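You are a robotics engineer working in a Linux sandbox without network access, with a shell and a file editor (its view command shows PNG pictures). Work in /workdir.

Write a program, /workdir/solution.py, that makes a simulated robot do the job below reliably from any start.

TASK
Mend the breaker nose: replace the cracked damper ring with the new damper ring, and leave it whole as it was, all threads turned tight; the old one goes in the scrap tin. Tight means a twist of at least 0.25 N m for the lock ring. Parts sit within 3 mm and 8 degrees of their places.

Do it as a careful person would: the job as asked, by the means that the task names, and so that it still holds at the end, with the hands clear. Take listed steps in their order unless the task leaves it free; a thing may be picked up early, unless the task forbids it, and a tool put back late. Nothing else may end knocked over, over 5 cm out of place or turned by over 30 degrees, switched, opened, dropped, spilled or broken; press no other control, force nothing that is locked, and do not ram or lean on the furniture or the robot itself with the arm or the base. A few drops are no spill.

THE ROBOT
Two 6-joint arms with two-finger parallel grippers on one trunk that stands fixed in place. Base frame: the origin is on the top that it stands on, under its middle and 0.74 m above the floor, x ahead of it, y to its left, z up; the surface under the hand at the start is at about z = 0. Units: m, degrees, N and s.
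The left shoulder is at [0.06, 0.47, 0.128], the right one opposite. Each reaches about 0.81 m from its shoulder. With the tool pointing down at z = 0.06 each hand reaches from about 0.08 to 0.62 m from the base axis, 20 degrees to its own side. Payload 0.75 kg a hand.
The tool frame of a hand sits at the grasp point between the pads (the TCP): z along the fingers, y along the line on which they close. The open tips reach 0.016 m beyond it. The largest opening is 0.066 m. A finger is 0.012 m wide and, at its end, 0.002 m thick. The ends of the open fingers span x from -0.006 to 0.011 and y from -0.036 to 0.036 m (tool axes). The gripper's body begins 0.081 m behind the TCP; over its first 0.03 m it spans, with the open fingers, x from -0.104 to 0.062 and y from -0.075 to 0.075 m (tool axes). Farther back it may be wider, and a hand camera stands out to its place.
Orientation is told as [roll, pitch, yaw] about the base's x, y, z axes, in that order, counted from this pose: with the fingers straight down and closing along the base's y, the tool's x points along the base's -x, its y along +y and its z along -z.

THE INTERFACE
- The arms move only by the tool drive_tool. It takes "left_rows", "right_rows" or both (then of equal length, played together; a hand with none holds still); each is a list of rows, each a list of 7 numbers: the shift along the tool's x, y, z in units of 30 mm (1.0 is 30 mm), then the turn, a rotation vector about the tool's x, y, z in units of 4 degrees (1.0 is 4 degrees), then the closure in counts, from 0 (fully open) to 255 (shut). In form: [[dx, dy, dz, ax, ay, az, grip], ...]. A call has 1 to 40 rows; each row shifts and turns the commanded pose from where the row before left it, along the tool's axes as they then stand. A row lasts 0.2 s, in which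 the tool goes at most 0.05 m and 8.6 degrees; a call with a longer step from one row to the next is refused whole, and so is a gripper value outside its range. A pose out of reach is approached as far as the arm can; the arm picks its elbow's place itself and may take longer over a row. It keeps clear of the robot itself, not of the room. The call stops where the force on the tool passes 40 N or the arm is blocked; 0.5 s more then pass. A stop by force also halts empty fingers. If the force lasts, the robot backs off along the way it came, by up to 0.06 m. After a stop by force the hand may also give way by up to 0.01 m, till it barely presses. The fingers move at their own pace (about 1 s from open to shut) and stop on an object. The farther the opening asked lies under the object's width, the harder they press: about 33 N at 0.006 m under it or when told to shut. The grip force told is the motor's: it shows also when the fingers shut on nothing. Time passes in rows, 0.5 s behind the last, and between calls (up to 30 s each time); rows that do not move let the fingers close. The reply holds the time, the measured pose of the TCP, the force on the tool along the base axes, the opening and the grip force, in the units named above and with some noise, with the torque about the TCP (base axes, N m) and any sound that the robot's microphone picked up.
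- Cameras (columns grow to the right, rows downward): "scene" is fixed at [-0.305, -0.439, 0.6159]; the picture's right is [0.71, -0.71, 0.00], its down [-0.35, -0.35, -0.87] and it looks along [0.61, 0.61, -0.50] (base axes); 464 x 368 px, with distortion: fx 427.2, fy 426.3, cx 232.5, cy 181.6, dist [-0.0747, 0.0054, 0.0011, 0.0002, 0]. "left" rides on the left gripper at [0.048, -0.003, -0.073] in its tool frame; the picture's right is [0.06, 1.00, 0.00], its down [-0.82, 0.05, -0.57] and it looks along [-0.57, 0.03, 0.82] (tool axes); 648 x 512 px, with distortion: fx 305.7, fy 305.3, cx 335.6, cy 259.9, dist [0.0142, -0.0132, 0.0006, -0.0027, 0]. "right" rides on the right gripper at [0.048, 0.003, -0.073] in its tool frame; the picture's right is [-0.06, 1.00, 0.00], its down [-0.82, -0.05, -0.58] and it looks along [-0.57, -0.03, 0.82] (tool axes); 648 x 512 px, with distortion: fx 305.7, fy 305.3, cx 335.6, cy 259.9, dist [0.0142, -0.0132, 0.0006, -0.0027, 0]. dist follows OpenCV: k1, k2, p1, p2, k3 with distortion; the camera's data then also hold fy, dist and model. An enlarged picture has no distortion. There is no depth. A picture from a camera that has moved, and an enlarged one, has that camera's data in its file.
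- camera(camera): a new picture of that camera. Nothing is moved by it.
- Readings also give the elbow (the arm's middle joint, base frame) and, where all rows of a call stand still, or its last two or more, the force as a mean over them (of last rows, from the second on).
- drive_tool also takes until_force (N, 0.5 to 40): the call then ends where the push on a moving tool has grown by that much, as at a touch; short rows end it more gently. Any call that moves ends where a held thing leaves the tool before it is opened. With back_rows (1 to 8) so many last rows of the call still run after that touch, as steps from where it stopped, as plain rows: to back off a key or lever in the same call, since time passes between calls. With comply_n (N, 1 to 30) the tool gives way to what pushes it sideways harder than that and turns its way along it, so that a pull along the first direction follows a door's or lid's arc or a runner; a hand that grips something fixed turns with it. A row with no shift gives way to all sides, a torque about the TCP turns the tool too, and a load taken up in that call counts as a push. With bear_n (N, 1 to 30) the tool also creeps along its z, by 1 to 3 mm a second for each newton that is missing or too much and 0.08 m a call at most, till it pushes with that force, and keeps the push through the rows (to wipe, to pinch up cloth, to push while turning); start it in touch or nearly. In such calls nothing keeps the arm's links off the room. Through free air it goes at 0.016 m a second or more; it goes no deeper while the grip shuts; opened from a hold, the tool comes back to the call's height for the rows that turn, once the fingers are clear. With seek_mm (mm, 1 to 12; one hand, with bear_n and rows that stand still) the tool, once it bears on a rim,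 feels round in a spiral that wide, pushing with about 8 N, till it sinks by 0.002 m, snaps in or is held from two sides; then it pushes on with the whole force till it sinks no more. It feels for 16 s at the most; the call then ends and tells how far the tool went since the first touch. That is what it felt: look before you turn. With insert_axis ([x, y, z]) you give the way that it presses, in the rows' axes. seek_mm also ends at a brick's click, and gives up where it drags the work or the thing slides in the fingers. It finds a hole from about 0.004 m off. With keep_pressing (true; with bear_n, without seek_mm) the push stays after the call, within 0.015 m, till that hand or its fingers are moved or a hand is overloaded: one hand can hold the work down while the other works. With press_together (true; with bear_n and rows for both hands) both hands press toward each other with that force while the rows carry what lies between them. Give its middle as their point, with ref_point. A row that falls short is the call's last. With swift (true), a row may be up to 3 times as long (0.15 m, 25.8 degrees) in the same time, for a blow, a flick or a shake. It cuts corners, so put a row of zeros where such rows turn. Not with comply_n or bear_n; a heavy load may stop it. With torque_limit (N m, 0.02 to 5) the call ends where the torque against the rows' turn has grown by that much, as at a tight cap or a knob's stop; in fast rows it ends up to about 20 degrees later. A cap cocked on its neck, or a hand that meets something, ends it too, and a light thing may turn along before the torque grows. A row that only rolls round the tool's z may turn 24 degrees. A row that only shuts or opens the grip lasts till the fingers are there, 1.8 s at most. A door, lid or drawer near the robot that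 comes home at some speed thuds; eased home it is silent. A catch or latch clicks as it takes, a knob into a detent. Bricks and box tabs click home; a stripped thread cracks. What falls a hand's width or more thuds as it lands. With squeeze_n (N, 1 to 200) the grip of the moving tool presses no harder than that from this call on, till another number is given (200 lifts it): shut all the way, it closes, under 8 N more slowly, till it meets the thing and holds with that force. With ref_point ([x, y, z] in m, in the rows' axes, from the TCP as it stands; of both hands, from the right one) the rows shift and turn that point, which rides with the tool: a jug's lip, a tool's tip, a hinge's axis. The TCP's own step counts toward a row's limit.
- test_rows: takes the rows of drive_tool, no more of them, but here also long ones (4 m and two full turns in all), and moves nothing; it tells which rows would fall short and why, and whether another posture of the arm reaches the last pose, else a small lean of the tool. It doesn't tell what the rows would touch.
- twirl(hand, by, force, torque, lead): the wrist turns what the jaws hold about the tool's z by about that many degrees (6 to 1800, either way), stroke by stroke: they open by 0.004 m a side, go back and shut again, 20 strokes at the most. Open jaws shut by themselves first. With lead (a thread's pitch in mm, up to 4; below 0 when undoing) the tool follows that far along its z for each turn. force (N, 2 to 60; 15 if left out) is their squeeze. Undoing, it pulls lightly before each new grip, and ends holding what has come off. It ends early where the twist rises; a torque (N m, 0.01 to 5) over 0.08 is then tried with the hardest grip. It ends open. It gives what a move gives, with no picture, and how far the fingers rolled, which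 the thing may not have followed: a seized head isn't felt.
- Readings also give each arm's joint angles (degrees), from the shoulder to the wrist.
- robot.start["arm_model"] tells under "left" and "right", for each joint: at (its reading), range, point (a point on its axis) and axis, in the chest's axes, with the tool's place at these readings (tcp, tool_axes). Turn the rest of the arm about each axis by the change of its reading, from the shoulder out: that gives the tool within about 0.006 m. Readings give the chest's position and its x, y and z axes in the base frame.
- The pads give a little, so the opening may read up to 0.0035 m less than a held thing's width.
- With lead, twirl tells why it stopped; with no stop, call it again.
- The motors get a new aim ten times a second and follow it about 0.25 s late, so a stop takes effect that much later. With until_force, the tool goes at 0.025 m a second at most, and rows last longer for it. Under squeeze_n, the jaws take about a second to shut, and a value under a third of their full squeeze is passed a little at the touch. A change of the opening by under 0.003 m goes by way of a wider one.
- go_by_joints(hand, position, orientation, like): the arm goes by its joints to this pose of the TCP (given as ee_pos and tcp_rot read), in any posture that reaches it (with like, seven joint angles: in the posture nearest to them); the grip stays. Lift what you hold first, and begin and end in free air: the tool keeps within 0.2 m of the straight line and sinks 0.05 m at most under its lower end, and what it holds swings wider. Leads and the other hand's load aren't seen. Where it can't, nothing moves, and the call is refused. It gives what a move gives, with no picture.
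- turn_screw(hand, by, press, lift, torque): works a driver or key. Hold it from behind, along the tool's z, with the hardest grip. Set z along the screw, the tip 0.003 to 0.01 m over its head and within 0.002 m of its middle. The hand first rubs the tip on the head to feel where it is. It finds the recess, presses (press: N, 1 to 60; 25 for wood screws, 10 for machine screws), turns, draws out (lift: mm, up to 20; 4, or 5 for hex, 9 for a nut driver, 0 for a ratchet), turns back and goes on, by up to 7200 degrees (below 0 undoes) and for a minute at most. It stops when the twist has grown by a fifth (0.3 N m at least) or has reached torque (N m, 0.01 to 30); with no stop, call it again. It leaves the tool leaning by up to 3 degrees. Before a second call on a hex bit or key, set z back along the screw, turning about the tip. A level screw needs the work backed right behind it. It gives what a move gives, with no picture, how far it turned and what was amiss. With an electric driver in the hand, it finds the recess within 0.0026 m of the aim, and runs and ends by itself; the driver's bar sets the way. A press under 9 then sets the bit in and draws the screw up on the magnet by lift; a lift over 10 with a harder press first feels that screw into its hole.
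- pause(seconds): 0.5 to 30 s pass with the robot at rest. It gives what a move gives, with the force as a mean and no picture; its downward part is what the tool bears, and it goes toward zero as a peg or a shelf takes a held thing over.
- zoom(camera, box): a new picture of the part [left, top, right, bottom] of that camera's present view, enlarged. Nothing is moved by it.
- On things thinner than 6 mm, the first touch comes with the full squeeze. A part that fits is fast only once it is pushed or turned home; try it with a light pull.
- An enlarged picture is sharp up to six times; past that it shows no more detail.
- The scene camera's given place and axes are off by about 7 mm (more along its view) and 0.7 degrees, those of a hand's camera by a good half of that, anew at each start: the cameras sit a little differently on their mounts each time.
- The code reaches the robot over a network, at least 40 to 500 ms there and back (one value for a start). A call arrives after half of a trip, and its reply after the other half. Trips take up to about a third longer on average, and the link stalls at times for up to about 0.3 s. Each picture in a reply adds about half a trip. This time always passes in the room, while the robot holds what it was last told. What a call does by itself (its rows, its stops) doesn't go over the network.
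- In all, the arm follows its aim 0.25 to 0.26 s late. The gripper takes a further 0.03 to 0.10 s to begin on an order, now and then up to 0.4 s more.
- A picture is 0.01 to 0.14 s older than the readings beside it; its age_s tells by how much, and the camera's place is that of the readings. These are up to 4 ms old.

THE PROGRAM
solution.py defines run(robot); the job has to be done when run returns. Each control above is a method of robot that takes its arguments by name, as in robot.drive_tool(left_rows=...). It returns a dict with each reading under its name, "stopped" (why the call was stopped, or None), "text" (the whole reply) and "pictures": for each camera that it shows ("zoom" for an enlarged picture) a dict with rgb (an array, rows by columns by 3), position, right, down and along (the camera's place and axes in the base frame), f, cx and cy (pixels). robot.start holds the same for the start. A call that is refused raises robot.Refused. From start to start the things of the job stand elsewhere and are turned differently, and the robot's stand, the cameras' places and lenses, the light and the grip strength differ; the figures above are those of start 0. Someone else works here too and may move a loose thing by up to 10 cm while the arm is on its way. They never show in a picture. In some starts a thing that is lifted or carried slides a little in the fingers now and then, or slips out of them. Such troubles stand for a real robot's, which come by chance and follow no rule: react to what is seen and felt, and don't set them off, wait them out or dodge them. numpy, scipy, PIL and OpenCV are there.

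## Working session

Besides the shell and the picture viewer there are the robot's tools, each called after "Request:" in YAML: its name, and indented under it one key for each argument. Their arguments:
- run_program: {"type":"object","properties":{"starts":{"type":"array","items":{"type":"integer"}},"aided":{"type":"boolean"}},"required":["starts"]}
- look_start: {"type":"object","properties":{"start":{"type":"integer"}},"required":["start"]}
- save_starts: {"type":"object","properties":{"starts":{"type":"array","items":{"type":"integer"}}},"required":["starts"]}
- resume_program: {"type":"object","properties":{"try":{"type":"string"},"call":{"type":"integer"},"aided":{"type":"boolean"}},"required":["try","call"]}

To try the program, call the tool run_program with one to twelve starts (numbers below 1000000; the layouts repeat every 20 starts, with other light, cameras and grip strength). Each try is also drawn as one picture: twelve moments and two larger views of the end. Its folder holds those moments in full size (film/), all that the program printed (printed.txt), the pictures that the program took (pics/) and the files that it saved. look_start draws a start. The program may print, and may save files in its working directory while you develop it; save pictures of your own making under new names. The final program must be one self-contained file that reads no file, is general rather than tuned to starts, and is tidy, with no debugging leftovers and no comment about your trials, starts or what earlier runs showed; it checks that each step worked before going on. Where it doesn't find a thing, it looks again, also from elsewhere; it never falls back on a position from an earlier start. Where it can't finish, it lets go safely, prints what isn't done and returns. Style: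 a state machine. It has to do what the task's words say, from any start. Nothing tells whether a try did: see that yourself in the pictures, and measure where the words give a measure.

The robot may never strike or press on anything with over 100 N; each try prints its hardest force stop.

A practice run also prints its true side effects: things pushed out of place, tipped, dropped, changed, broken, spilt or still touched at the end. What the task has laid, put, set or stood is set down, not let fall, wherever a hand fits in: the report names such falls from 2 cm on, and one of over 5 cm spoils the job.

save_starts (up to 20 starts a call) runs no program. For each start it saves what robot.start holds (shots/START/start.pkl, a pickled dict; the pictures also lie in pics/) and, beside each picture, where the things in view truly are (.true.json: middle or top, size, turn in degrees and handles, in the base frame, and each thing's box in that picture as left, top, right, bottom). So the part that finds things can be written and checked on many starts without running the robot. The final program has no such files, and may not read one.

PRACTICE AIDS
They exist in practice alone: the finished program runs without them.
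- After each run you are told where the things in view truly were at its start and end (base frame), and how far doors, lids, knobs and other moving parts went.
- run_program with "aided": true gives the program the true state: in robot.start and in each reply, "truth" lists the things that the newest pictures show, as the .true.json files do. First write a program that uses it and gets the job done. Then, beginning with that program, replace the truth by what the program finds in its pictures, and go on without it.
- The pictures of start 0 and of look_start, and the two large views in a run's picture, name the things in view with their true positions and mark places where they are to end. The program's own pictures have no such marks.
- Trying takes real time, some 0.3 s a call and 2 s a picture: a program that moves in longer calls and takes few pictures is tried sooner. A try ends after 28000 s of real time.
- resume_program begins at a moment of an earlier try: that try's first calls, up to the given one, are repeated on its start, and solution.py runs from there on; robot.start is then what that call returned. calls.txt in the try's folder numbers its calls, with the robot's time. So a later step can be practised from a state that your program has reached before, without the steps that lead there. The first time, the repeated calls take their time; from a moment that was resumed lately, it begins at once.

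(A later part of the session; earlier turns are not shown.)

```bash
cd /workdir; python3 -c "
import json,pickle
for s in range(20):
    seen={}
    for c in ['scene','left','right']:
        t=json.load(open(f'shots/{s}/pics/000_{c}.true.json'))
        for th in (t if isinstance(t,list) else t['things']):
            seen[th['name']]=th
    d=pickle.load(open(f'shots/{s}/start.pkl','rb'))
    print(s, d['left_ee_pos'], d['right_ee_pos'], d['pictures']['scene']['position'])
    for n,th in seen.items(): print('    ',{k:v for k,v in th.items() if k!='box'})
"
```

```text
0 [0.2947, 0.1975, 0.3392] [0.2827, -0.0668, 0.3061] [-0.305  -0.439   0.6159]
     {'name': 'new damper ring', 'centre': [0.289, 0.136, 0.007], 'size': [0.044, 0.044, 0.014], 'yaw': 169.0, 'tilt': 0, 'foot_top_z': [0.0, 0.014]}
     {'name': 'thrust collar', 'centre': [0.285, 0.04, 0.084], 'size': [0.042, 0.042, 0.009], 'yaw': -90.0, 'tilt': 0, 'foot_top_z': [0.08, 0.089]}
     {'name': 'grip sleeve', 'centre': [0.285, 0.04, 0.105], 'size': [0.052, 0.052, 0.032], 'yaw': -90.0, 'tilt': 0, 'foot_top_z': [0.089, 0.121]}
     {'name': 'lock ring', 'centre': [0.285, 0.04, 0.127], 'size': [0.038, 0.038, 0.012], 'yaw': -90.0, 'tilt': 0, 'foot_top_z': [0.121, 0.133]}
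     {'name': 'dust cap', 'centre': [0.285, 0.04, 0.145], 'size': [0.034, 0.034, 0.021], 'yaw': -90.0, 'tilt': 0, 'foot_top_z': [0.134, 0.155]}
     {'name': 'cracked damper ring', 'centre': [0.285, 0.04, 0.073], 'size': [0.044, 0.044, 0.014], 'yaw': -90.0, 'tilt': 0, 'foot_top_z': [0.066, 0.08]}
     {'name': 'scrap tin', 'centre': [0.175, -0.059, 0.018], 'size': [0.13, 0.11, 0.035], 'yaw': -86.0, 'tilt': 0, 'foot_top_z': [0.0, 0.035]}
     {'name': 'breaker leaflet', 'centre': [0.532, 0.169, 0.133], 'size': [0.42, 0.193, 0.265], 'yaw': -88.0, 'tilt': 0, 'foot_top_z': [0.0, 0.265]}
1 [0.3037, 0.1825, 0.3077] [0.2753, -0.0922, 0.3067] [-0.1304 -0.6331  1.1395]
     {'name': 'new damper ring', 'centre': [0.219, 0.215, 0.007], 'size': [0.044, 0.044, 0.014], 'yaw': -90.0, 'tilt': 0, 'foot_top_z': [0.0, 0.014]}
     {'name': 'grip sleeve', 'centre': [0.235, -0.01, 0.105], 'size': [0.052, 0.052, 0.032], 'yaw': -90.0, 'tilt': 0, 'foot_top_z': [0.089, 0.121]}
     {'name': 'lock ring', 'centre': [0.235, -0.01, 0.127], 'size': [0.038, 0.038, 0.012], 'yaw': -90.0, 'tilt': 0, 'foot_top_z': [0.121, 0.133]}
     {'name': 'dust cap', 'centre': [0.235, -0.01, 0.145], 'size': [0.034, 0.034, 0.021], 'yaw': -90.0, 'tilt': 0, 'foot_top_z': [0.134, 0.155]}
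     {'name': 'cracked damper ring', 'centre': [0.235, -0.01, 0.073], 'size': [0.044, 0.044, 0.014], 'yaw': -90.0, 'tilt': 0, 'foot_top_z': [0.066, 0.08]}
     {'name': 'scrap tin', 'centre': [0.142, -0.137, 0.018], 'size': [0.13, 0.11, 0.035], 'yaw': -94.0, 'tilt': 0, 'foot_top_z': [0.0, 0.035]}
     {'name': 'breaker leaflet', 'centre': [0.487, 0.076, 0.133], 'size': [0.42, 0.193, 0.265], 'yaw': -87.0, 'tilt': 0, 'foot_top_z': [0.0, 0.265]}
2 [0.2933, 0.1994, 0.3082] [0.2804, -0.0755, 0.3063] [-0.2632 -0.5054  0.6229]
     {'name': 'new damper ring', 'centre': [0.277, 0.255, 0.007], 'size': [0.044, 0.044, 0.014], 'yaw': -21.0, 'tilt': 0, 'foot_top_z': [0.0, 0.014]}
     {'name': 'thrust collar', 'centre': [0.235, 0.04, 0.084], 'size': [0.042, 0.042, 0.009], 'yaw': -90.0, 'tilt': 0, 'foot_top_z': [0.08, 0.089]}
     {'name': 'grip sleeve', 'centre': [0.235, 0.04, 0.105], 'size': [0.052, 0.052, 0.032], 'yaw': -90.0, 'tilt': 0, 'foot_top_z': [0.089, 0.121]}
     {'name': 'lock ring', 'centre': [0.235, 0.04, 0.127], 'size': [0.038, 0.038, 0.012], 'yaw': -90.0, 'tilt': 0, 'foot_top_z': [0.121, 0.133]}
     {'name': 'dust cap', 'centre': [0.235, 0.04, 0.145], 'size': [0.034, 0.034, 0.021], 'yaw': -90.0, 'tilt': 0, 'foot_top_z': [0.134, 0.155]}
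     {'name': 'cracked damper ring', 'centre': [0.235, 0.04, 0.073], 'size': [0.044, 0.044, 0.014], 'yaw': -90.0, 'tilt': 0, 'foot_top_z': [0.066, 0.08]}
     {'name': 'scrap tin', 'centre': [0.151, -0.134, 0.018], 'size': [0.13, 0.11, 0.035], 'yaw': -91.0, 'tilt': 0, 'foot_top_z': [0.0, 0.035]}
     {'name': 'breaker leaflet', 'centre': [0.469, 0.06, 0.133], 'size': [0.42, 0.193, 0.265], 'yaw': -91.0, 'tilt': 0, 'foot_top_z': [0.0, 0.265]}
     {'name': 'demolition breaker', 'centre': [0.489, -0.374, 0.04], 'size': [0.248, 0.179, 0.08], 'yaw': -90.0, 'tilt': 0, 'foot_top_z': [0.0, 0.08]}
3 [0.2783, 0.0815, 0.3069] [0.265, -0.1183, 0.3075] [-0.3691 -0.5153  0.527 ]
     {'name': 'new damper ring', 'centre': [0.32, 0.098, 0.007], 'size': [0.044, 0.044, 0.014], 'yaw': 147.0, 'tilt': 0, 'foot_top_z': [0.0, 0.014]}
     {'name': 'thrust collar', 'centre': [0.235, -0.01, 0.084], 'size': [0.042, 0.042, 0.009], 'yaw': -90.0, 'tilt': 0, 'foot_top_z': [0.08, 0.089]}
     {'name': 'grip sleeve', 'centre': [0.235, -0.01, 0.105], 'size': [0.052, 0.052, 0.032], 'yaw': -90.0, 'tilt': 0, 'foot_top_z': [0.089, 0.121]}
     {'name': 'lock ring', 'centre': [0.235, -0.01, 0.127], 'size': [0.038, 0.038, 0.012], 'yaw': -90.0, 'tilt': 0, 'foot_top_z': [0.121, 0.133]}
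     {'name': 'dust cap', 'centre': [0.235, -0.01, 0.145], 'size': [0.034, 0.034, 0.021], 'yaw': -90.0, 'tilt': 0, 'foot_top_z': [0.134, 0.155]}
     {'name': 'cracked damper ring', 'centre': [0.235, -0.01, 0.073], 'size': [0.044, 0.044, 0.014], 'yaw': -90.0, 'tilt': 0, 'foot_top_z': [0.066, 0.08]}
     {'name': 'scrap tin', 'centre': [0.227, -0.168, 0.018], 'size': [0.13, 0.11, 0.035], 'yaw': -110.0, 'tilt': 0, 'foot_top_z': [0.0, 0.035]}
     {'name': 'breaker leaflet', 'centre': [0.493, 0.121, 0.133], 'size': [0.42, 0.193, 0.265], 'yaw': -92.0, 'tilt': 0, 'foot_top_z': [0.0, 0.265]}
4 [0.2796, 0.0776, 0.3065] [0.2911, -0.2019, 0.3084] [-0.3145 -0.7541  0.9965]
     {'name': 'new damper ring', 'centre': [0.266, 0.086, 0.007], 'size': [0.044, 0.044, 0.014], 'yaw': -176.0, 'tilt': 0, 'foot_top_z': [0.0, 0.014]}
     {'name': 'grip sleeve', 'centre': [0.235, -0.01, 0.105], 'size': [0.052, 0.052, 0.032], 'yaw': -90.0, 'tilt': 0, 'foot_top_z': [0.089, 0.121]}
     {'name': 'lock ring', 'centre': [0.235, -0.01, 0.127], 'size': [0.038, 0.038, 0.012], 'yaw': -90.0, 'tilt': 0, 'foot_top_z': [0.121, 0.133]}
     {'name': 'dust cap', 'centre': [0.235, -0.01, 0.145], 'size': [0.034, 0.034, 0.021], 'yaw': -90.0, 'tilt': 0, 'foot_top_z': [0.134, 0.155]}
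     {'name': 'cracked damper ring', 'centre': [0.235, -0.01, 0.073], 'size': [0.044, 0.044, 0.014], 'yaw': -90.0, 'tilt': 0, 'foot_top_z': [0.066, 0.08]}
     {'name': 'scrap tin', 'centre': [0.193, -0.207, 0.018], 'size': [0.13, 0.11, 0.035], 'yaw': -88.0, 'tilt': 0, 'foot_top_z': [0.0, 0.035]}
     {'name': 'breaker leaflet', 'centre': [0.496, 0.092, 0.133], 'size': [0.42, 0.193, 0.265], 'yaw': -86.0, 'tilt': 0, 'foot_top_z': [0.0, 0.265]}
     {'name': 'demolition breaker', 'centre': [0.489, -0.424, 0.04], 'size': [0.248, 0.179, 0.08], 'yaw': -90.0, 'tilt': 0, 'foot_top_z': [0.0, 0.08]}
5 [0.2544, 0.1398, 0.337] [0.2679, -0.1119, 0.307] [-0.3218 -0.9278  0.4095]
     {'name': 'new damper ring', 'centre': [0.315, 0.137, 0.007], 'size': [0.044, 0.044, 0.014], 'yaw': 164.0, 'tilt': 0, 'foot_top_z': [0.0, 0.014]}
     {'name': 'thrust collar', 'centre': [0.285, 0.04, 0.084], 'size': [0.042, 0.042, 0.009], 'yaw': -90.0, 'tilt': 0, 'foot_top_z': [0.08, 0.089]}
     {'name': 'grip sleeve', 'centre': [0.285, 0.04, 0.105], 'size': [0.052, 0.052, 0.032], 'yaw': -90.0, 'tilt': 0, 'foot_top_z': [0.089, 0.121]}
     {'name': 'lock ring', 'centre': [0.285, 0.04, 0.127], 'size': [0.038, 0.038, 0.012], 'yaw': -90.0, 'tilt': 0, 'foot_top_z': [0.121, 0.133]}
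     {'name': 'dust cap', 'centre': [0.285, 0.04, 0.145], 'size': [0.034, 0.034, 0.021], 'yaw': -90.0, 'tilt': 0, 'foot_top_z': [0.134, 0.155]}
     {'name': 'cracked damper ring', 'centre': [0.285, 0.04, 0.073], 'size': [0.044, 0.044, 0.014], 'yaw': -90.0, 'tilt': 0, 'foot_top_z': [0.066, 0.08]}
     {'name': 'scrap tin', 'centre': [0.3, -0.105, 0.018], 'size': [0.13, 0.11, 0.035], 'yaw': -92.0, 'tilt': 0, 'foot_top_z': [0.0, 0.035]}
     {'name': 'breaker leaflet', 'centre': [0.55, 0.097, 0.133], 'size': [0.42, 0.193, 0.265], 'yaw': -87.0, 'tilt': 0, 'foot_top_z': [0.0, 0.265]}
6 [0.2722, 0.1004, 0.307] [0.3115, -0.1698, 0.307] [-0.1984 -0.4669  0.781 ]
     {'name': 'new damper ring', 'centre': [0.211, 0.12, 0.007], 'size': [0.044, 0.044, 0.014], 'yaw': -54.0, 'tilt': 0, 'foot_top_z': [0.0, 0.014]}
     {'name': 'grip sleeve', 'centre': [0.285, -0.01, 0.105], 'size': [0.052, 0.052, 0.032], 'yaw': -90.0, 'tilt': 0, 'foot_top_z': [0.089, 0.121]}
     {'name': 'lock ring', 'centre': [0.285, -0.01, 0.127], 'size': [0.038, 0.038, 0.012], 'yaw': -90.0, 'tilt': 0, 'foot_top_z': [0.121, 0.133]}
     {'name': 'dust cap', 'centre': [0.285, -0.01, 0.145], 'size': [0.034, 0.034, 0.021], 'yaw': -90.0, 'tilt': 0, 'foot_top_z': [0.134, 0.155]}
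     {'name': 'cracked damper ring', 'centre': [0.285, -0.01, 0.073], 'size': [0.044, 0.044, 0.014], 'yaw': -90.0, 'tilt': 0, 'foot_top_z': [0.066, 0.08]}
     {'name': 'scrap tin', 'centre': [0.198, -0.217, 0.018], 'size': [0.13, 0.11, 0.035], 'yaw': -79.0, 'tilt': 0, 'foot_top_z': [0.0, 0.035]}
     {'name': 'breaker leaflet', 'centre': [0.498, -0.059, 0.133], 'size': [0.42, 0.193, 0.265], 'yaw': -100.0, 'tilt': 0, 'foot_top_z': [0.0, 0.265]}
     {'name': 'demolition breaker', 'centre': [0.539, -0.424, 0.04], 'size': [0.248, 0.179, 0.08], 'yaw': -90.0, 'tilt': 0, 'foot_top_z': [0.0, 0.08]}
7 [0.2811, 0.0725, 0.307] [0.2954, -0.1962, 0.3077] [-0.331  -0.6339  0.6558]
     {'name': 'new damper ring', 'centre': [0.095, 0.196, 0.007], 'size': [0.044, 0.044, 0.014], 'yaw': -4.0, 'tilt': 0, 'foot_top_z': [0.0, 0.014]}
     {'name': 'thrust collar', 'centre': [0.185, -0.01, 0.084], 'size': [0.042, 0.042, 0.009], 'yaw': -90.0, 'tilt': 0, 'foot_top_z': [0.08, 0.089]}
     {'name': 'grip sleeve', 'centre': [0.185, -0.01, 0.105], 'size': [0.052, 0.052, 0.032], 'yaw': -90.0, 'tilt': 0, 'foot_top_z': [0.089, 0.121]}
     {'name': 'lock ring', 'centre': [0.185, -0.01, 0.127], 'size': [0.038, 0.038, 0.012], 'yaw': -90.0, 'tilt': 0, 'foot_top_z': [0.121, 0.133]}
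     {'name': 'dust cap', 'centre': [0.185, -0.01, 0.145], 'size': [0.034, 0.034, 0.021], 'yaw': -90.0, 'tilt': 0, 'foot_top_z': [0.134, 0.155]}
     {'name': 'cracked damper ring', 'centre': [0.185, -0.01, 0.073], 'size': [0.044, 0.044, 0.014], 'yaw': -90.0, 'tilt': 0, 'foot_top_z': [0.066, 0.08]}
     {'name': 'scrap tin', 'centre': [0.165, -0.257, 0.018], 'size': [0.13, 0.11, 0.035], 'yaw': -96.0, 'tilt': 0, 'foot_top_z': [0.0, 0.035]}
     {'name': 'breaker leaflet', 'centre': [0.363, 0.087, 0.133], 'size': [0.42, 0.193, 0.265], 'yaw': -80.0, 'tilt': 0, 'foot_top_z': [0.0, 0.265]}
     {'name': 'demolition breaker', 'centre': [0.439, -0.424, 0.04], 'size': [0.248, 0.179, 0.08], 'yaw': -90.0, 'tilt': 0, 'foot_top_z': [0.0, 0.08]}
8 [0.2766, 0.0877, 0.3069] [0.3064, -0.1783, 0.3081] [-0.2437 -0.5042  0.7608]
     {'name': 'new damper ring', 'centre': [0.306, 0.186, 0.007], 'size': [0.044, 0.044, 0.014], 'yaw': -127.0, 'tilt': 0, 'foot_top_z': [0.0, 0.014]}
     {'name': 'grip sleeve', 'centre': [0.235, -0.01, 0.105], 'size': [0.052, 0.052, 0.032], 'yaw': -90.0, 'tilt': 0, 'foot_top_z': [0.089, 0.121]}
     {'name': 'lock ring', 'centre': [0.235, -0.01, 0.127], 'size': [0.038, 0.038, 0.012], 'yaw': -90.0, 'tilt': 0, 'foot_top_z': [0.121, 0.133]}
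     {'name': 'dust cap', 'centre': [0.235, -0.01, 0.145], 'size': [0.034, 0.034, 0.021], 'yaw': -90.0, 'tilt': 0, 'foot_top_z': [0.134, 0.155]}
     {'name': 'cracked damper ring', 'centre': [0.235, -0.01, 0.073], 'size': [0.044, 0.044, 0.014], 'yaw': -90.0, 'tilt': 0, 'foot_top_z': [0.066, 0.08]}
     {'name': 'scrap tin', 'centre': [0.186, -0.251, 0.018], 'size': [0.13, 0.11, 0.035], 'yaw': -130.0, 'tilt': 0, 'foot_top_z': [0.0, 0.035]}
     {'name': 'breaker leaflet', 'centre': [0.502, 0.02, 0.133], 'size': [0.42, 0.193, 0.265], 'yaw': -88.0, 'tilt': 0, 'foot_top_z': [0.0, 0.265]}
     {'name': 'demolition breaker', 'centre': [0.489, -0.424, 0.04], 'size': [0.248, 0.179, 0.08], 'yaw': -90.0, 'tilt': 0, 'foot_top_z': [0.0, 0.08]}
9 [0.2739, 0.0974, 0.3071] [0.2605, -0.1282, 0.3076] [-0.5893 -0.691   0.8449]
     {'name': 'new damper ring', 'centre': [0.303, 0.08, 0.007], 'size': [0.044, 0.044, 0.014], 'yaw': -21.0, 'tilt': 0, 'foot_top_z': [0.0, 0.014]}
     {'name': 'grip sleeve', 'centre': [0.235, -0.01, 0.105], 'size': [0.052, 0.052, 0.032], 'yaw': -90.0, 'tilt': 0, 'foot_top_z': [0.089, 0.121]}
     {'name': 'lock ring', 'centre': [0.235, -0.01, 0.127], 'size': [0.038, 0.038, 0.012], 'yaw': -90.0, 'tilt': 0, 'foot_top_z': [0.121, 0.133]}
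     {'name': 'dust cap', 'centre': [0.235, -0.01, 0.145], 'size': [0.034, 0.034, 0.021], 'yaw': -90.0, 'tilt': 0, 'foot_top_z': [0.134, 0.155]}
     {'name': 'cracked damper ring', 'centre': [0.235, -0.01, 0.073], 'size': [0.044, 0.044, 0.014], 'yaw': -90.0, 'tilt': 0, 'foot_top_z': [0.066, 0.08]}
     {'name': 'scrap tin', 'centre': [0.184, -0.189, 0.018], 'size': [0.13, 0.11, 0.035], 'yaw': -127.0, 'tilt': 0, 'foot_top_z': [0.0, 0.035]}
     {'name': 'breaker leaflet', 'centre': [0.482, 0.139, 0.133], 'size': [0.42, 0.193, 0.265], 'yaw': -94.0, 'tilt': 0, 'foot_top_z': [0.0, 0.265]}
10 [0.2648, 0.1184, 0.308] [0.2602, -0.1293, 0.3335] [-0.2561 -0.6314  0.3598]
     {'name': 'new damper ring', 'centre': [0.326, 0.128, 0.007], 'size': [0.044, 0.044, 0.014], 'yaw': 85.0, 'tilt': 0, 'foot_top_z': [0.0, 0.014]}
     {'name': 'thrust collar', 'centre': [0.335, -0.01, 0.084], 'size': [0.042, 0.042, 0.009], 'yaw': -90.0, 'tilt': 0, 'foot_top_z': [0.08, 0.089]}
     {'name': 'grip sleeve', 'centre': [0.335, -0.01, 0.105], 'size': [0.052, 0.052, 0.032], 'yaw': -90.0, 'tilt': 0, 'foot_top_z': [0.089, 0.121]}
     {'name': 'lock ring', 'centre': [0.335, -0.01, 0.127], 'size': [0.038, 0.038, 0.012], 'yaw': -90.0, 'tilt': 0, 'foot_top_z': [0.121, 0.133]}
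     {'name': 'dust cap', 'centre': [0.335, -0.01, 0.145], 'size': [0.034, 0.034, 0.021], 'yaw': -90.0, 'tilt': 0, 'foot_top_z': [0.134, 0.155]}
     {'name': 'cracked damper ring', 'centre': [0.335, -0.01, 0.073], 'size': [0.044, 0.044, 0.014], 'yaw': -90.0, 'tilt': 0, 'foot_top_z': [0.066, 0.08]}
     {'name': 'scrap tin', 'centre': [0.445, -0.183, 0.018], 'size': [0.13, 0.11, 0.035], 'yaw': -61.0, 'tilt': 0, 'foot_top_z': [0.0, 0.035]}
     {'name': 'breaker leaflet', 'centre': [0.502, 0.15, 0.133], 'size': [0.42, 0.193, 0.265], 'yaw': -90.0, 'tilt': 0, 'foot_top_z': [0.0, 0.265]}
     {'name': 'extension bar', 'centre': [0.035, 0.29, 0.009], 'size': [0.15, 0.018, 0.019], 'yaw': -94.0, 'tilt': 0, 'foot_top_z': [0.0, 0.019]}
11 [0.2774, 0.0859, 0.3071] [0.3045, -0.1805, 0.3075] [-0.2771 -0.6468  0.7395]
     {'name': 'new damper ring', 'centre': [0.071, 0.117, 0.007], 'size': [0.044, 0.044, 0.014], 'yaw': 94.0, 'tilt': 0, 'foot_top_z': [0.0, 0.014]}
     {'name': 'thrust collar', 'centre': [0.235, -0.01, 0.084], 'size': [0.042, 0.042, 0.009], 'yaw': -90.0, 'tilt': 0, 'foot_top_z': [0.08, 0.089]}
     {'name': 'grip sleeve', 'centre': [0.235, -0.01, 0.105], 'size': [0.052, 0.052, 0.032], 'yaw': -90.0, 'tilt': 0, 'foot_top_z': [0.089, 0.121]}
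     {'name': 'lock ring', 'centre': [0.235, -0.01, 0.127], 'size': [0.038, 0.038, 0.012], 'yaw': -90.0, 'tilt': 0, 'foot_top_z': [0.121, 0.133]}
     {'name': 'dust cap', 'centre': [0.235, -0.01, 0.145], 'size': [0.034, 0.034, 0.021], 'yaw': -90.0, 'tilt': 0, 'foot_top_z': [0.134, 0.155]}
     {'name': 'cracked damper ring', 'centre': [0.235, -0.01, 0.073], 'size': [0.044, 0.044, 0.014], 'yaw': -90.0, 'tilt': 0, 'foot_top_z': [0.066, 0.08]}
     {'name': 'scrap tin', 'centre': [0.248, -0.245, 0.018], 'size': [0.13, 0.11, 0.035], 'yaw': -117.0, 'tilt': 0, 'foot_top_z': [0.0, 0.035]}
     {'name': 'breaker leaflet', 'centre': [0.507, 0.106, 0.133], 'size': [0.42, 0.193, 0.265], 'yaw': -88.0, 'tilt': 0, 'foot_top_z': [0.0, 0.265]}
     {'name': 'demolition breaker', 'centre': [0.489, -0.424, 0.04], 'size': [0.248, 0.179, 0.08], 'yaw': -90.0, 'tilt': 0, 'foot_top_z': [0.0, 0.08]}
12 [0.2939, 0.1991, 0.3357] [0.2833, -0.0636, 0.3065] [-0.2216  0.4819  0.7063]
     {'name': 'new damper ring', 'centre': [0.283, 0.162, 0.007], 'size': [0.044, 0.044, 0.014], 'yaw': 31.0, 'tilt': 0, 'foot_top_z': [0.0, 0.014]}
     {'name': 'thrust collar', 'centre': [0.285, 0.04, 0.084], 'size': [0.042, 0.042, 0.009], 'yaw': -90.0, 'tilt': 0, 'foot_top_z': [0.08, 0.089]}
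     {'name': 'grip sleeve', 'centre': [0.285, 0.04, 0.105], 'size': [0.052, 0.052, 0.032], 'yaw': -90.0, 'tilt': 0, 'foot_top_z': [0.089, 0.121]}
     {'name': 'lock ring', 'centre': [0.285, 0.04, 0.127], 'size': [0.038, 0.038, 0.012], 'yaw': -90.0, 'tilt': 0, 'foot_top_z': [0.121, 0.133]}
     {'name': 'dust cap', 'centre': [0.285, 0.04, 0.145], 'size': [0.034, 0.034, 0.021], 'yaw': -90.0, 'tilt': 0, 'foot_top_z': [0.134, 0.155]}
     {'name': 'cracked damper ring', 'centre': [0.285, 0.04, 0.073], 'size': [0.044, 0.044, 0.014], 'yaw': -90.0, 'tilt': 0, 'foot_top_z': [0.066, 0.08]}
     {'name': 'scrap tin', 'centre': [0.212, -0.148, 0.018], 'size': [0.13, 0.11, 0.035], 'yaw': -92.0, 'tilt': 0, 'foot_top_z': [0.0, 0.035]}
     {'name': 'breaker leaflet', 'centre': [0.478, 0.076, 0.133], 'size': [0.42, 0.193, 0.265], 'yaw': -86.0, 'tilt': 0, 'foot_top_z': [0.0, 0.265]}
13 [0.2675, 0.1127, 0.3073] [0.2561, -0.1356, 0.3079] [-0.182   0.3933  0.6946]
     {'name': 'new damper ring', 'centre': [0.344, 0.128, 0.007], 'size': [0.044, 0.044, 0.014], 'yaw': -21.0, 'tilt': 0, 'foot_top_z': [0.0, 0.014]}
     {'name': 'thrust collar', 'centre': [0.285, -0.01, 0.084], 'size': [0.042, 0.042, 0.009], 'yaw': -90.0, 'tilt': 0, 'foot_top_z': [0.08, 0.089]}
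     {'name': 'grip sleeve', 'centre': [0.285, -0.01, 0.105], 'size': [0.052, 0.052, 0.032], 'yaw': -90.0, 'tilt': 0, 'foot_top_z': [0.089, 0.121]}
     {'name': 'lock ring', 'centre': [0.285, -0.01, 0.127], 'size': [0.038, 0.038, 0.012], 'yaw': -90.0, 'tilt': 0, 'foot_top_z': [0.121, 0.133]}
     {'name': 'dust cap', 'centre': [0.285, -0.01, 0.145], 'size': [0.034, 0.034, 0.021], 'yaw': -90.0, 'tilt': 0, 'foot_top_z': [0.134, 0.155]}
     {'name': 'cracked damper ring', 'centre': [0.285, -0.01, 0.073], 'size': [0.044, 0.044, 0.014], 'yaw': -90.0, 'tilt': 0, 'foot_top_z': [0.066, 0.08]}
     {'name': 'scrap tin', 'centre': [0.319, -0.171, 0.018], 'size': [0.13, 0.11, 0.035], 'yaw': -94.0, 'tilt': 0, 'foot_top_z': [0.0, 0.035]}
     {'name': 'breaker leaflet', 'centre': [0.541, -0.001, 0.133], 'size': [0.42, 0.193, 0.265], 'yaw': -85.0, 'tilt': 0, 'foot_top_z': [0.0, 0.265]}
14 [0.2841, 0.0617, 0.3064] [0.2943, -0.1975, 0.3082] [-0.0953 -0.6117  0.7487]
     {'name': 'new damper ring', 'centre': [0.247, -0.048, 0.007], 'size': [0.044, 0.044, 0.014], 'yaw': -84.0, 'tilt': 0, 'foot_top_z': [0.0, 0.014]}
     {'name': 'grip sleeve', 'centre': [0.185, 0.04, 0.105], 'size': [0.052, 0.052, 0.032], 'yaw': -90.0, 'tilt': 0, 'foot_top_z': [0.089, 0.121]}
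     {'name': 'lock ring', 'centre': [0.185, 0.04, 0.127], 'size': [0.038, 0.038, 0.012], 'yaw': -90.0, 'tilt': 0, 'foot_top_z': [0.121, 0.133]}
     {'name': 'dust cap', 'centre': [0.185, 0.04, 0.145], 'size': [0.034, 0.034, 0.021], 'yaw': -90.0, 'tilt': 0, 'foot_top_z': [0.134, 0.155]}
     {'name': 'cracked damper ring', 'centre': [0.185, 0.04, 0.073], 'size': [0.044, 0.044, 0.014], 'yaw': -90.0, 'tilt': 0, 'foot_top_z': [0.066, 0.08]}
     {'name': 'scrap tin', 'centre': [0.136, -0.202, 0.018], 'size': [0.13, 0.11, 0.035], 'yaw': -61.0, 'tilt': 0, 'foot_top_z': [0.0, 0.035]}
     {'name': 'breaker leaflet', 'centre': [0.428, 0.077, 0.133], 'size': [0.42, 0.193, 0.265], 'yaw': -82.0, 'tilt': 0, 'foot_top_z': [0.0, 0.265]}
     {'name': 'demolition breaker', 'centre': [0.439, -0.374, 0.04], 'size': [0.248, 0.179, 0.08], 'yaw': -90.0, 'tilt': 0, 'foot_top_z': [0.0, 0.08]}
15 [0.282, 0.0701, 0.3069] [0.2875, -0.2079, 0.3083] [-0.3239  0.387   0.8027]
     {'name': 'new damper ring', 'centre': [0.147, 0.024, 0.007], 'size': [0.044, 0.044, 0.014], 'yaw': 61.0, 'tilt': 0, 'foot_top_z': [0.0, 0.014]}
     {'name': 'grip sleeve', 'centre': [0.235, -0.01, 0.105], 'size': [0.052, 0.052, 0.032], 'yaw': -90.0, 'tilt': 0, 'foot_top_z': [0.089, 0.121]}
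     {'name': 'lock ring', 'centre': [0.235, -0.01, 0.127], 'size': [0.038, 0.038, 0.012], 'yaw': -90.0, 'tilt': 0, 'foot_top_z': [0.121, 0.133]}
     {'name': 'dust cap', 'centre': [0.235, -0.01, 0.145], 'size': [0.034, 0.034, 0.021], 'yaw': -90.0, 'tilt': 0, 'foot_top_z': [0.134, 0.155]}
     {'name': 'cracked damper ring', 'centre': [0.235, -0.01, 0.073], 'size': [0.044, 0.044, 0.014], 'yaw': -90.0, 'tilt': 0, 'foot_top_z': [0.066, 0.08]}
     {'name': 'scrap tin', 'centre': [0.275, -0.226, 0.018], 'size': [0.13, 0.11, 0.035], 'yaw': -90.0, 'tilt': 0, 'foot_top_z': [0.0, 0.035]}
     {'name': 'breaker leaflet', 'centre': [0.444, 0.132, 0.133], 'size': [0.42, 0.193, 0.265], 'yaw': -78.0, 'tilt': 0, 'foot_top_z': [0.0, 0.265]}
     {'name': 'demolition breaker', 'centre': [0.489, -0.424, 0.04], 'size': [0.248, 0.179, 0.08], 'yaw': -90.0, 'tilt': 0, 'foot_top_z': [0.0, 0.08]}
16 [0.3054, 0.1802, 0.307] [0.2746, -0.0941, 0.3068] [-0.2473  0.431   0.715 ]
     {'name': 'new damper ring', 'centre': [0.295, 0.205, 0.007], 'size': [0.044, 0.044, 0.014], 'yaw': -72.0, 'tilt': 0, 'foot_top_z': [0.0, 0.014]}
     {'name': 'thrust collar', 'centre': [0.285, 0.04, 0.084], 'size': [0.042, 0.042, 0.009], 'yaw': -90.0, 'tilt': 0, 'foot_top_z': [0.08, 0.089]}
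     {'name': 'grip sleeve', 'centre': [0.285, 0.04, 0.105], 'size': [0.052, 0.052, 0.032], 'yaw': -90.0, 'tilt': 0, 'foot_top_z': [0.089, 0.121]}
     {'name': 'lock ring', 'centre': [0.285, 0.04, 0.127], 'size': [0.038, 0.038, 0.012], 'yaw': -90.0, 'tilt': 0, 'foot_top_z': [0.121, 0.133]}
     {'name': 'dust cap', 'centre': [0.285, 0.04, 0.145], 'size': [0.034, 0.034, 0.021], 'yaw': -90.0, 'tilt': 0, 'foot_top_z': [0.134, 0.155]}
     {'name': 'cracked damper ring', 'centre': [0.285, 0.04, 0.073], 'size': [0.044, 0.044, 0.014], 'yaw': -90.0, 'tilt': 0, 'foot_top_z': [0.066, 0.08]}
     {'name': 'scrap tin', 'centre': [0.233, -0.143, 0.018], 'size': [0.13, 0.11, 0.035], 'yaw': -64.0, 'tilt': 0, 'foot_top_z': [0.0, 0.035]}
     {'name': 'breaker leaflet', 'centre': [0.491, 0.0, 0.133], 'size': [0.42, 0.193, 0.265], 'yaw': -87.0, 'tilt': 0, 'foot_top_z': [0.0, 0.265]}
17 [0.2841, 0.0618, 0.3061] [0.3001, -0.1884, 0.3078] [-0.4278 -0.7783  0.927 ]
     {'name': 'new damper ring', 'centre': [0.113, 0.086, 0.007], 'size': [0.044, 0.044, 0.014], 'yaw': -110.0, 'tilt': 0, 'foot_top_z': [0.0, 0.014]}
     {'name': 'grip sleeve', 'centre': [0.235, -0.01, 0.105], 'size': [0.052, 0.052, 0.032], 'yaw': -90.0, 'tilt': 0, 'foot_top_z': [0.089, 0.121]}
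     {'name': 'lock ring', 'centre': [0.235, -0.01, 0.127], 'size': [0.038, 0.038, 0.012], 'yaw': -90.0, 'tilt': 0, 'foot_top_z': [0.121, 0.133]}
     {'name': 'dust cap', 'centre': [0.235, -0.01, 0.145], 'size': [0.034, 0.034, 0.021], 'yaw': -90.0, 'tilt': 0, 'foot_top_z': [0.134, 0.155]}
     {'name': 'cracked damper ring', 'centre': [0.235, -0.01, 0.073], 'size': [0.044, 0.044, 0.014], 'yaw': -90.0, 'tilt': 0, 'foot_top_z': [0.066, 0.08]}
     {'name': 'scrap tin', 'centre': [0.182, -0.2, 0.018], 'size': [0.13, 0.11, 0.035], 'yaw': -102.0, 'tilt': 0, 'foot_top_z': [0.0, 0.035]}
     {'name': 'breaker leaflet', 'centre': [0.453, 0.078, 0.133], 'size': [0.42, 0.193, 0.265], 'yaw': -81.0, 'tilt': 0, 'foot_top_z': [0.0, 0.265]}
     {'name': 'demolition breaker', 'centre': [0.489, -0.424, 0.04], 'size': [0.248, 0.179, 0.08], 'yaw': -90.0, 'tilt': 0, 'foot_top_z': [0.0, 0.08]}
18 [0.3969, 0.4695, 0.3053] [0.2734, -0.2259, 0.3083] [-0.3111 -0.6036  0.6795]
     {'name': 'new damper ring', 'centre': [0.114, -0.018, 0.007], 'size': [0.044, 0.044, 0.014], 'yaw': 36.0, 'tilt': 0, 'foot_top_z': [0.0, 0.014]}
     {'name': 'thrust collar', 'centre': [0.235, -0.01, 0.084], 'size': [0.042, 0.042, 0.009], 'yaw': -90.0, 'tilt': 0, 'foot_top_z': [0.08, 0.089]}
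     {'name': 'grip sleeve', 'centre': [0.235, -0.01, 0.105], 'size': [0.052, 0.052, 0.032], 'yaw': -90.0, 'tilt': 0, 'foot_top_z': [0.089, 0.121]}
     {'name': 'lock ring', 'centre': [0.235, -0.01, 0.127], 'size': [0.038, 0.038, 0.012], 'yaw': -90.0, 'tilt': 0, 'foot_top_z': [0.121, 0.133]}
     {'name': 'dust cap', 'centre': [0.235, -0.01, 0.145], 'size': [0.034, 0.034, 0.021], 'yaw': -90.0, 'tilt': 0, 'foot_top_z': [0.134, 0.155]}
     {'name': 'cracked damper ring', 'centre': [0.235, -0.01, 0.073], 'size': [0.044, 0.044, 0.014], 'yaw': -90.0, 'tilt': 0, 'foot_top_z': [0.066, 0.08]}
     {'name': 'scrap tin', 'centre': [0.174, -0.243, 0.018], 'size': [0.13, 0.11, 0.035], 'yaw': -123.0, 'tilt': 0, 'foot_top_z': [0.0, 0.035]}
     {'name': 'demolition breaker', 'centre': [0.489, -0.424, 0.04], 'size': [0.248, 0.179, 0.08], 'yaw': -90.0, 'tilt': 0, 'foot_top_z': [0.0, 0.08]}
     {'name': 'breaker leaflet', 'centre': [0.481, 0.038, 0.133], 'size': [0.42, 0.193, 0.265], 'yaw': -85.0, 'tilt': 0, 'foot_top_z': [0.0, 0.265]}
19 [0.3974, 0.4708, 0.3047] [0.2793, -0.2183, 0.3083] [-0.4142 -0.7288  0.9911]
     {'name': 'new damper ring', 'centre': [0.212, -0.129, 0.007], 'size': [0.044, 0.044, 0.014], 'yaw': -162.0, 'tilt': 0, 'foot_top_z': [0.0, 0.014]}
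     {'name': 'grip sleeve', 'centre': [0.235, -0.01, 0.105], 'size': [0.052, 0.052, 0.032], 'yaw': -90.0, 'tilt': 0, 'foot_top_z': [0.089, 0.121]}
     {'name': 'lock ring', 'centre': [0.235, -0.01, 0.127], 'size': [0.038, 0.038, 0.012], 'yaw': -90.0, 'tilt': 0, 'foot_top_z': [0.121, 0.133]}
     {'name': 'dust cap', 'centre': [0.235, -0.01, 0.145], 'size': [0.034, 0.034, 0.021], 'yaw': -90.0, 'tilt': 0, 'foot_top_z': [0.134, 0.155]}
     {'name': 'cracked damper ring', 'centre': [0.235, -0.01, 0.073], 'size': [0.044, 0.044, 0.014], 'yaw': -90.0, 'tilt': 0, 'foot_top_z': [0.066, 0.08]}
     {'name': 'scrap tin', 'centre': [0.192, -0.255, 0.018], 'size': [0.13, 0.11, 0.035], 'yaw': -91.0, 'tilt': 0, 'foot_top_z': [0.0, 0.035]}
     {'name': 'demolition breaker', 'centre': [0.489, -0.424, 0.04], 'size': [0.248, 0.179, 0.08], 'yaw': -90.0, 'tilt': 0, 'foot_top_z': [0.0, 0.08]}
     {'name': 'breaker leaflet', 'centre': [0.432, 0.112, 0.133], 'size': [0.42, 0.193, 0.265], 'yaw': -88.0, 'tilt': 0, 'foot_top_z': [0.0, 0.265]}
```

```bash
cd /workdir; mkdir -p dev v; cat > dev/mont.py <<'E'
import sys,cv2,numpy as np
def mont(ims,cols,w=None,labels=None):
    h0,w0=ims[0].shape[:2]
    w=w or w0; h=int(h0*w/w0)
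    out=np.zeros((h*((len(ims)+cols-1)//cols),w*cols,3),np.uint8)
    for i,im in enumerate(ims):
        t=cv2.resize(im,(w,h),interpolation=cv2.INTER_AREA if w<im.shape[1] else cv2.INTER_CUBIC)
        if labels: cv2.putText(t,str(labels[i]),(4,16),0,0.55,(0,255,255),2)
        out[i//cols*h:i//cols*h+h,i%cols*w:i%cols*w+w]=t
    return out
if __name__=='__main__':
    out,cols,w=sys.argv[1:4]; fs=sys.argv[4:]
    cv2.imwrite(out,mont([cv2.imread(f) for f in fs],int(cols),int(w),['/'.join(f.replace('/pics','').replace('.png','').split('/')[-2:]) for f in fs]))
E
python3 dev/mont.py v/scenes.png 4 464 $(for s in $(seq 0 19); do echo shots/$s/pics/000_scene.png; done)
python3 dev/mont.py v/rights.png 5 400 $(for s in $(seq 0 19); do echo shots/$s/pics/000_right.png; done)
python3 dev/mont.py v/lefts.png 5 400 $(for s in $(seq 0 19); do echo shots/$s/pics/000_left.png; done)
```

```text
(no output)
```

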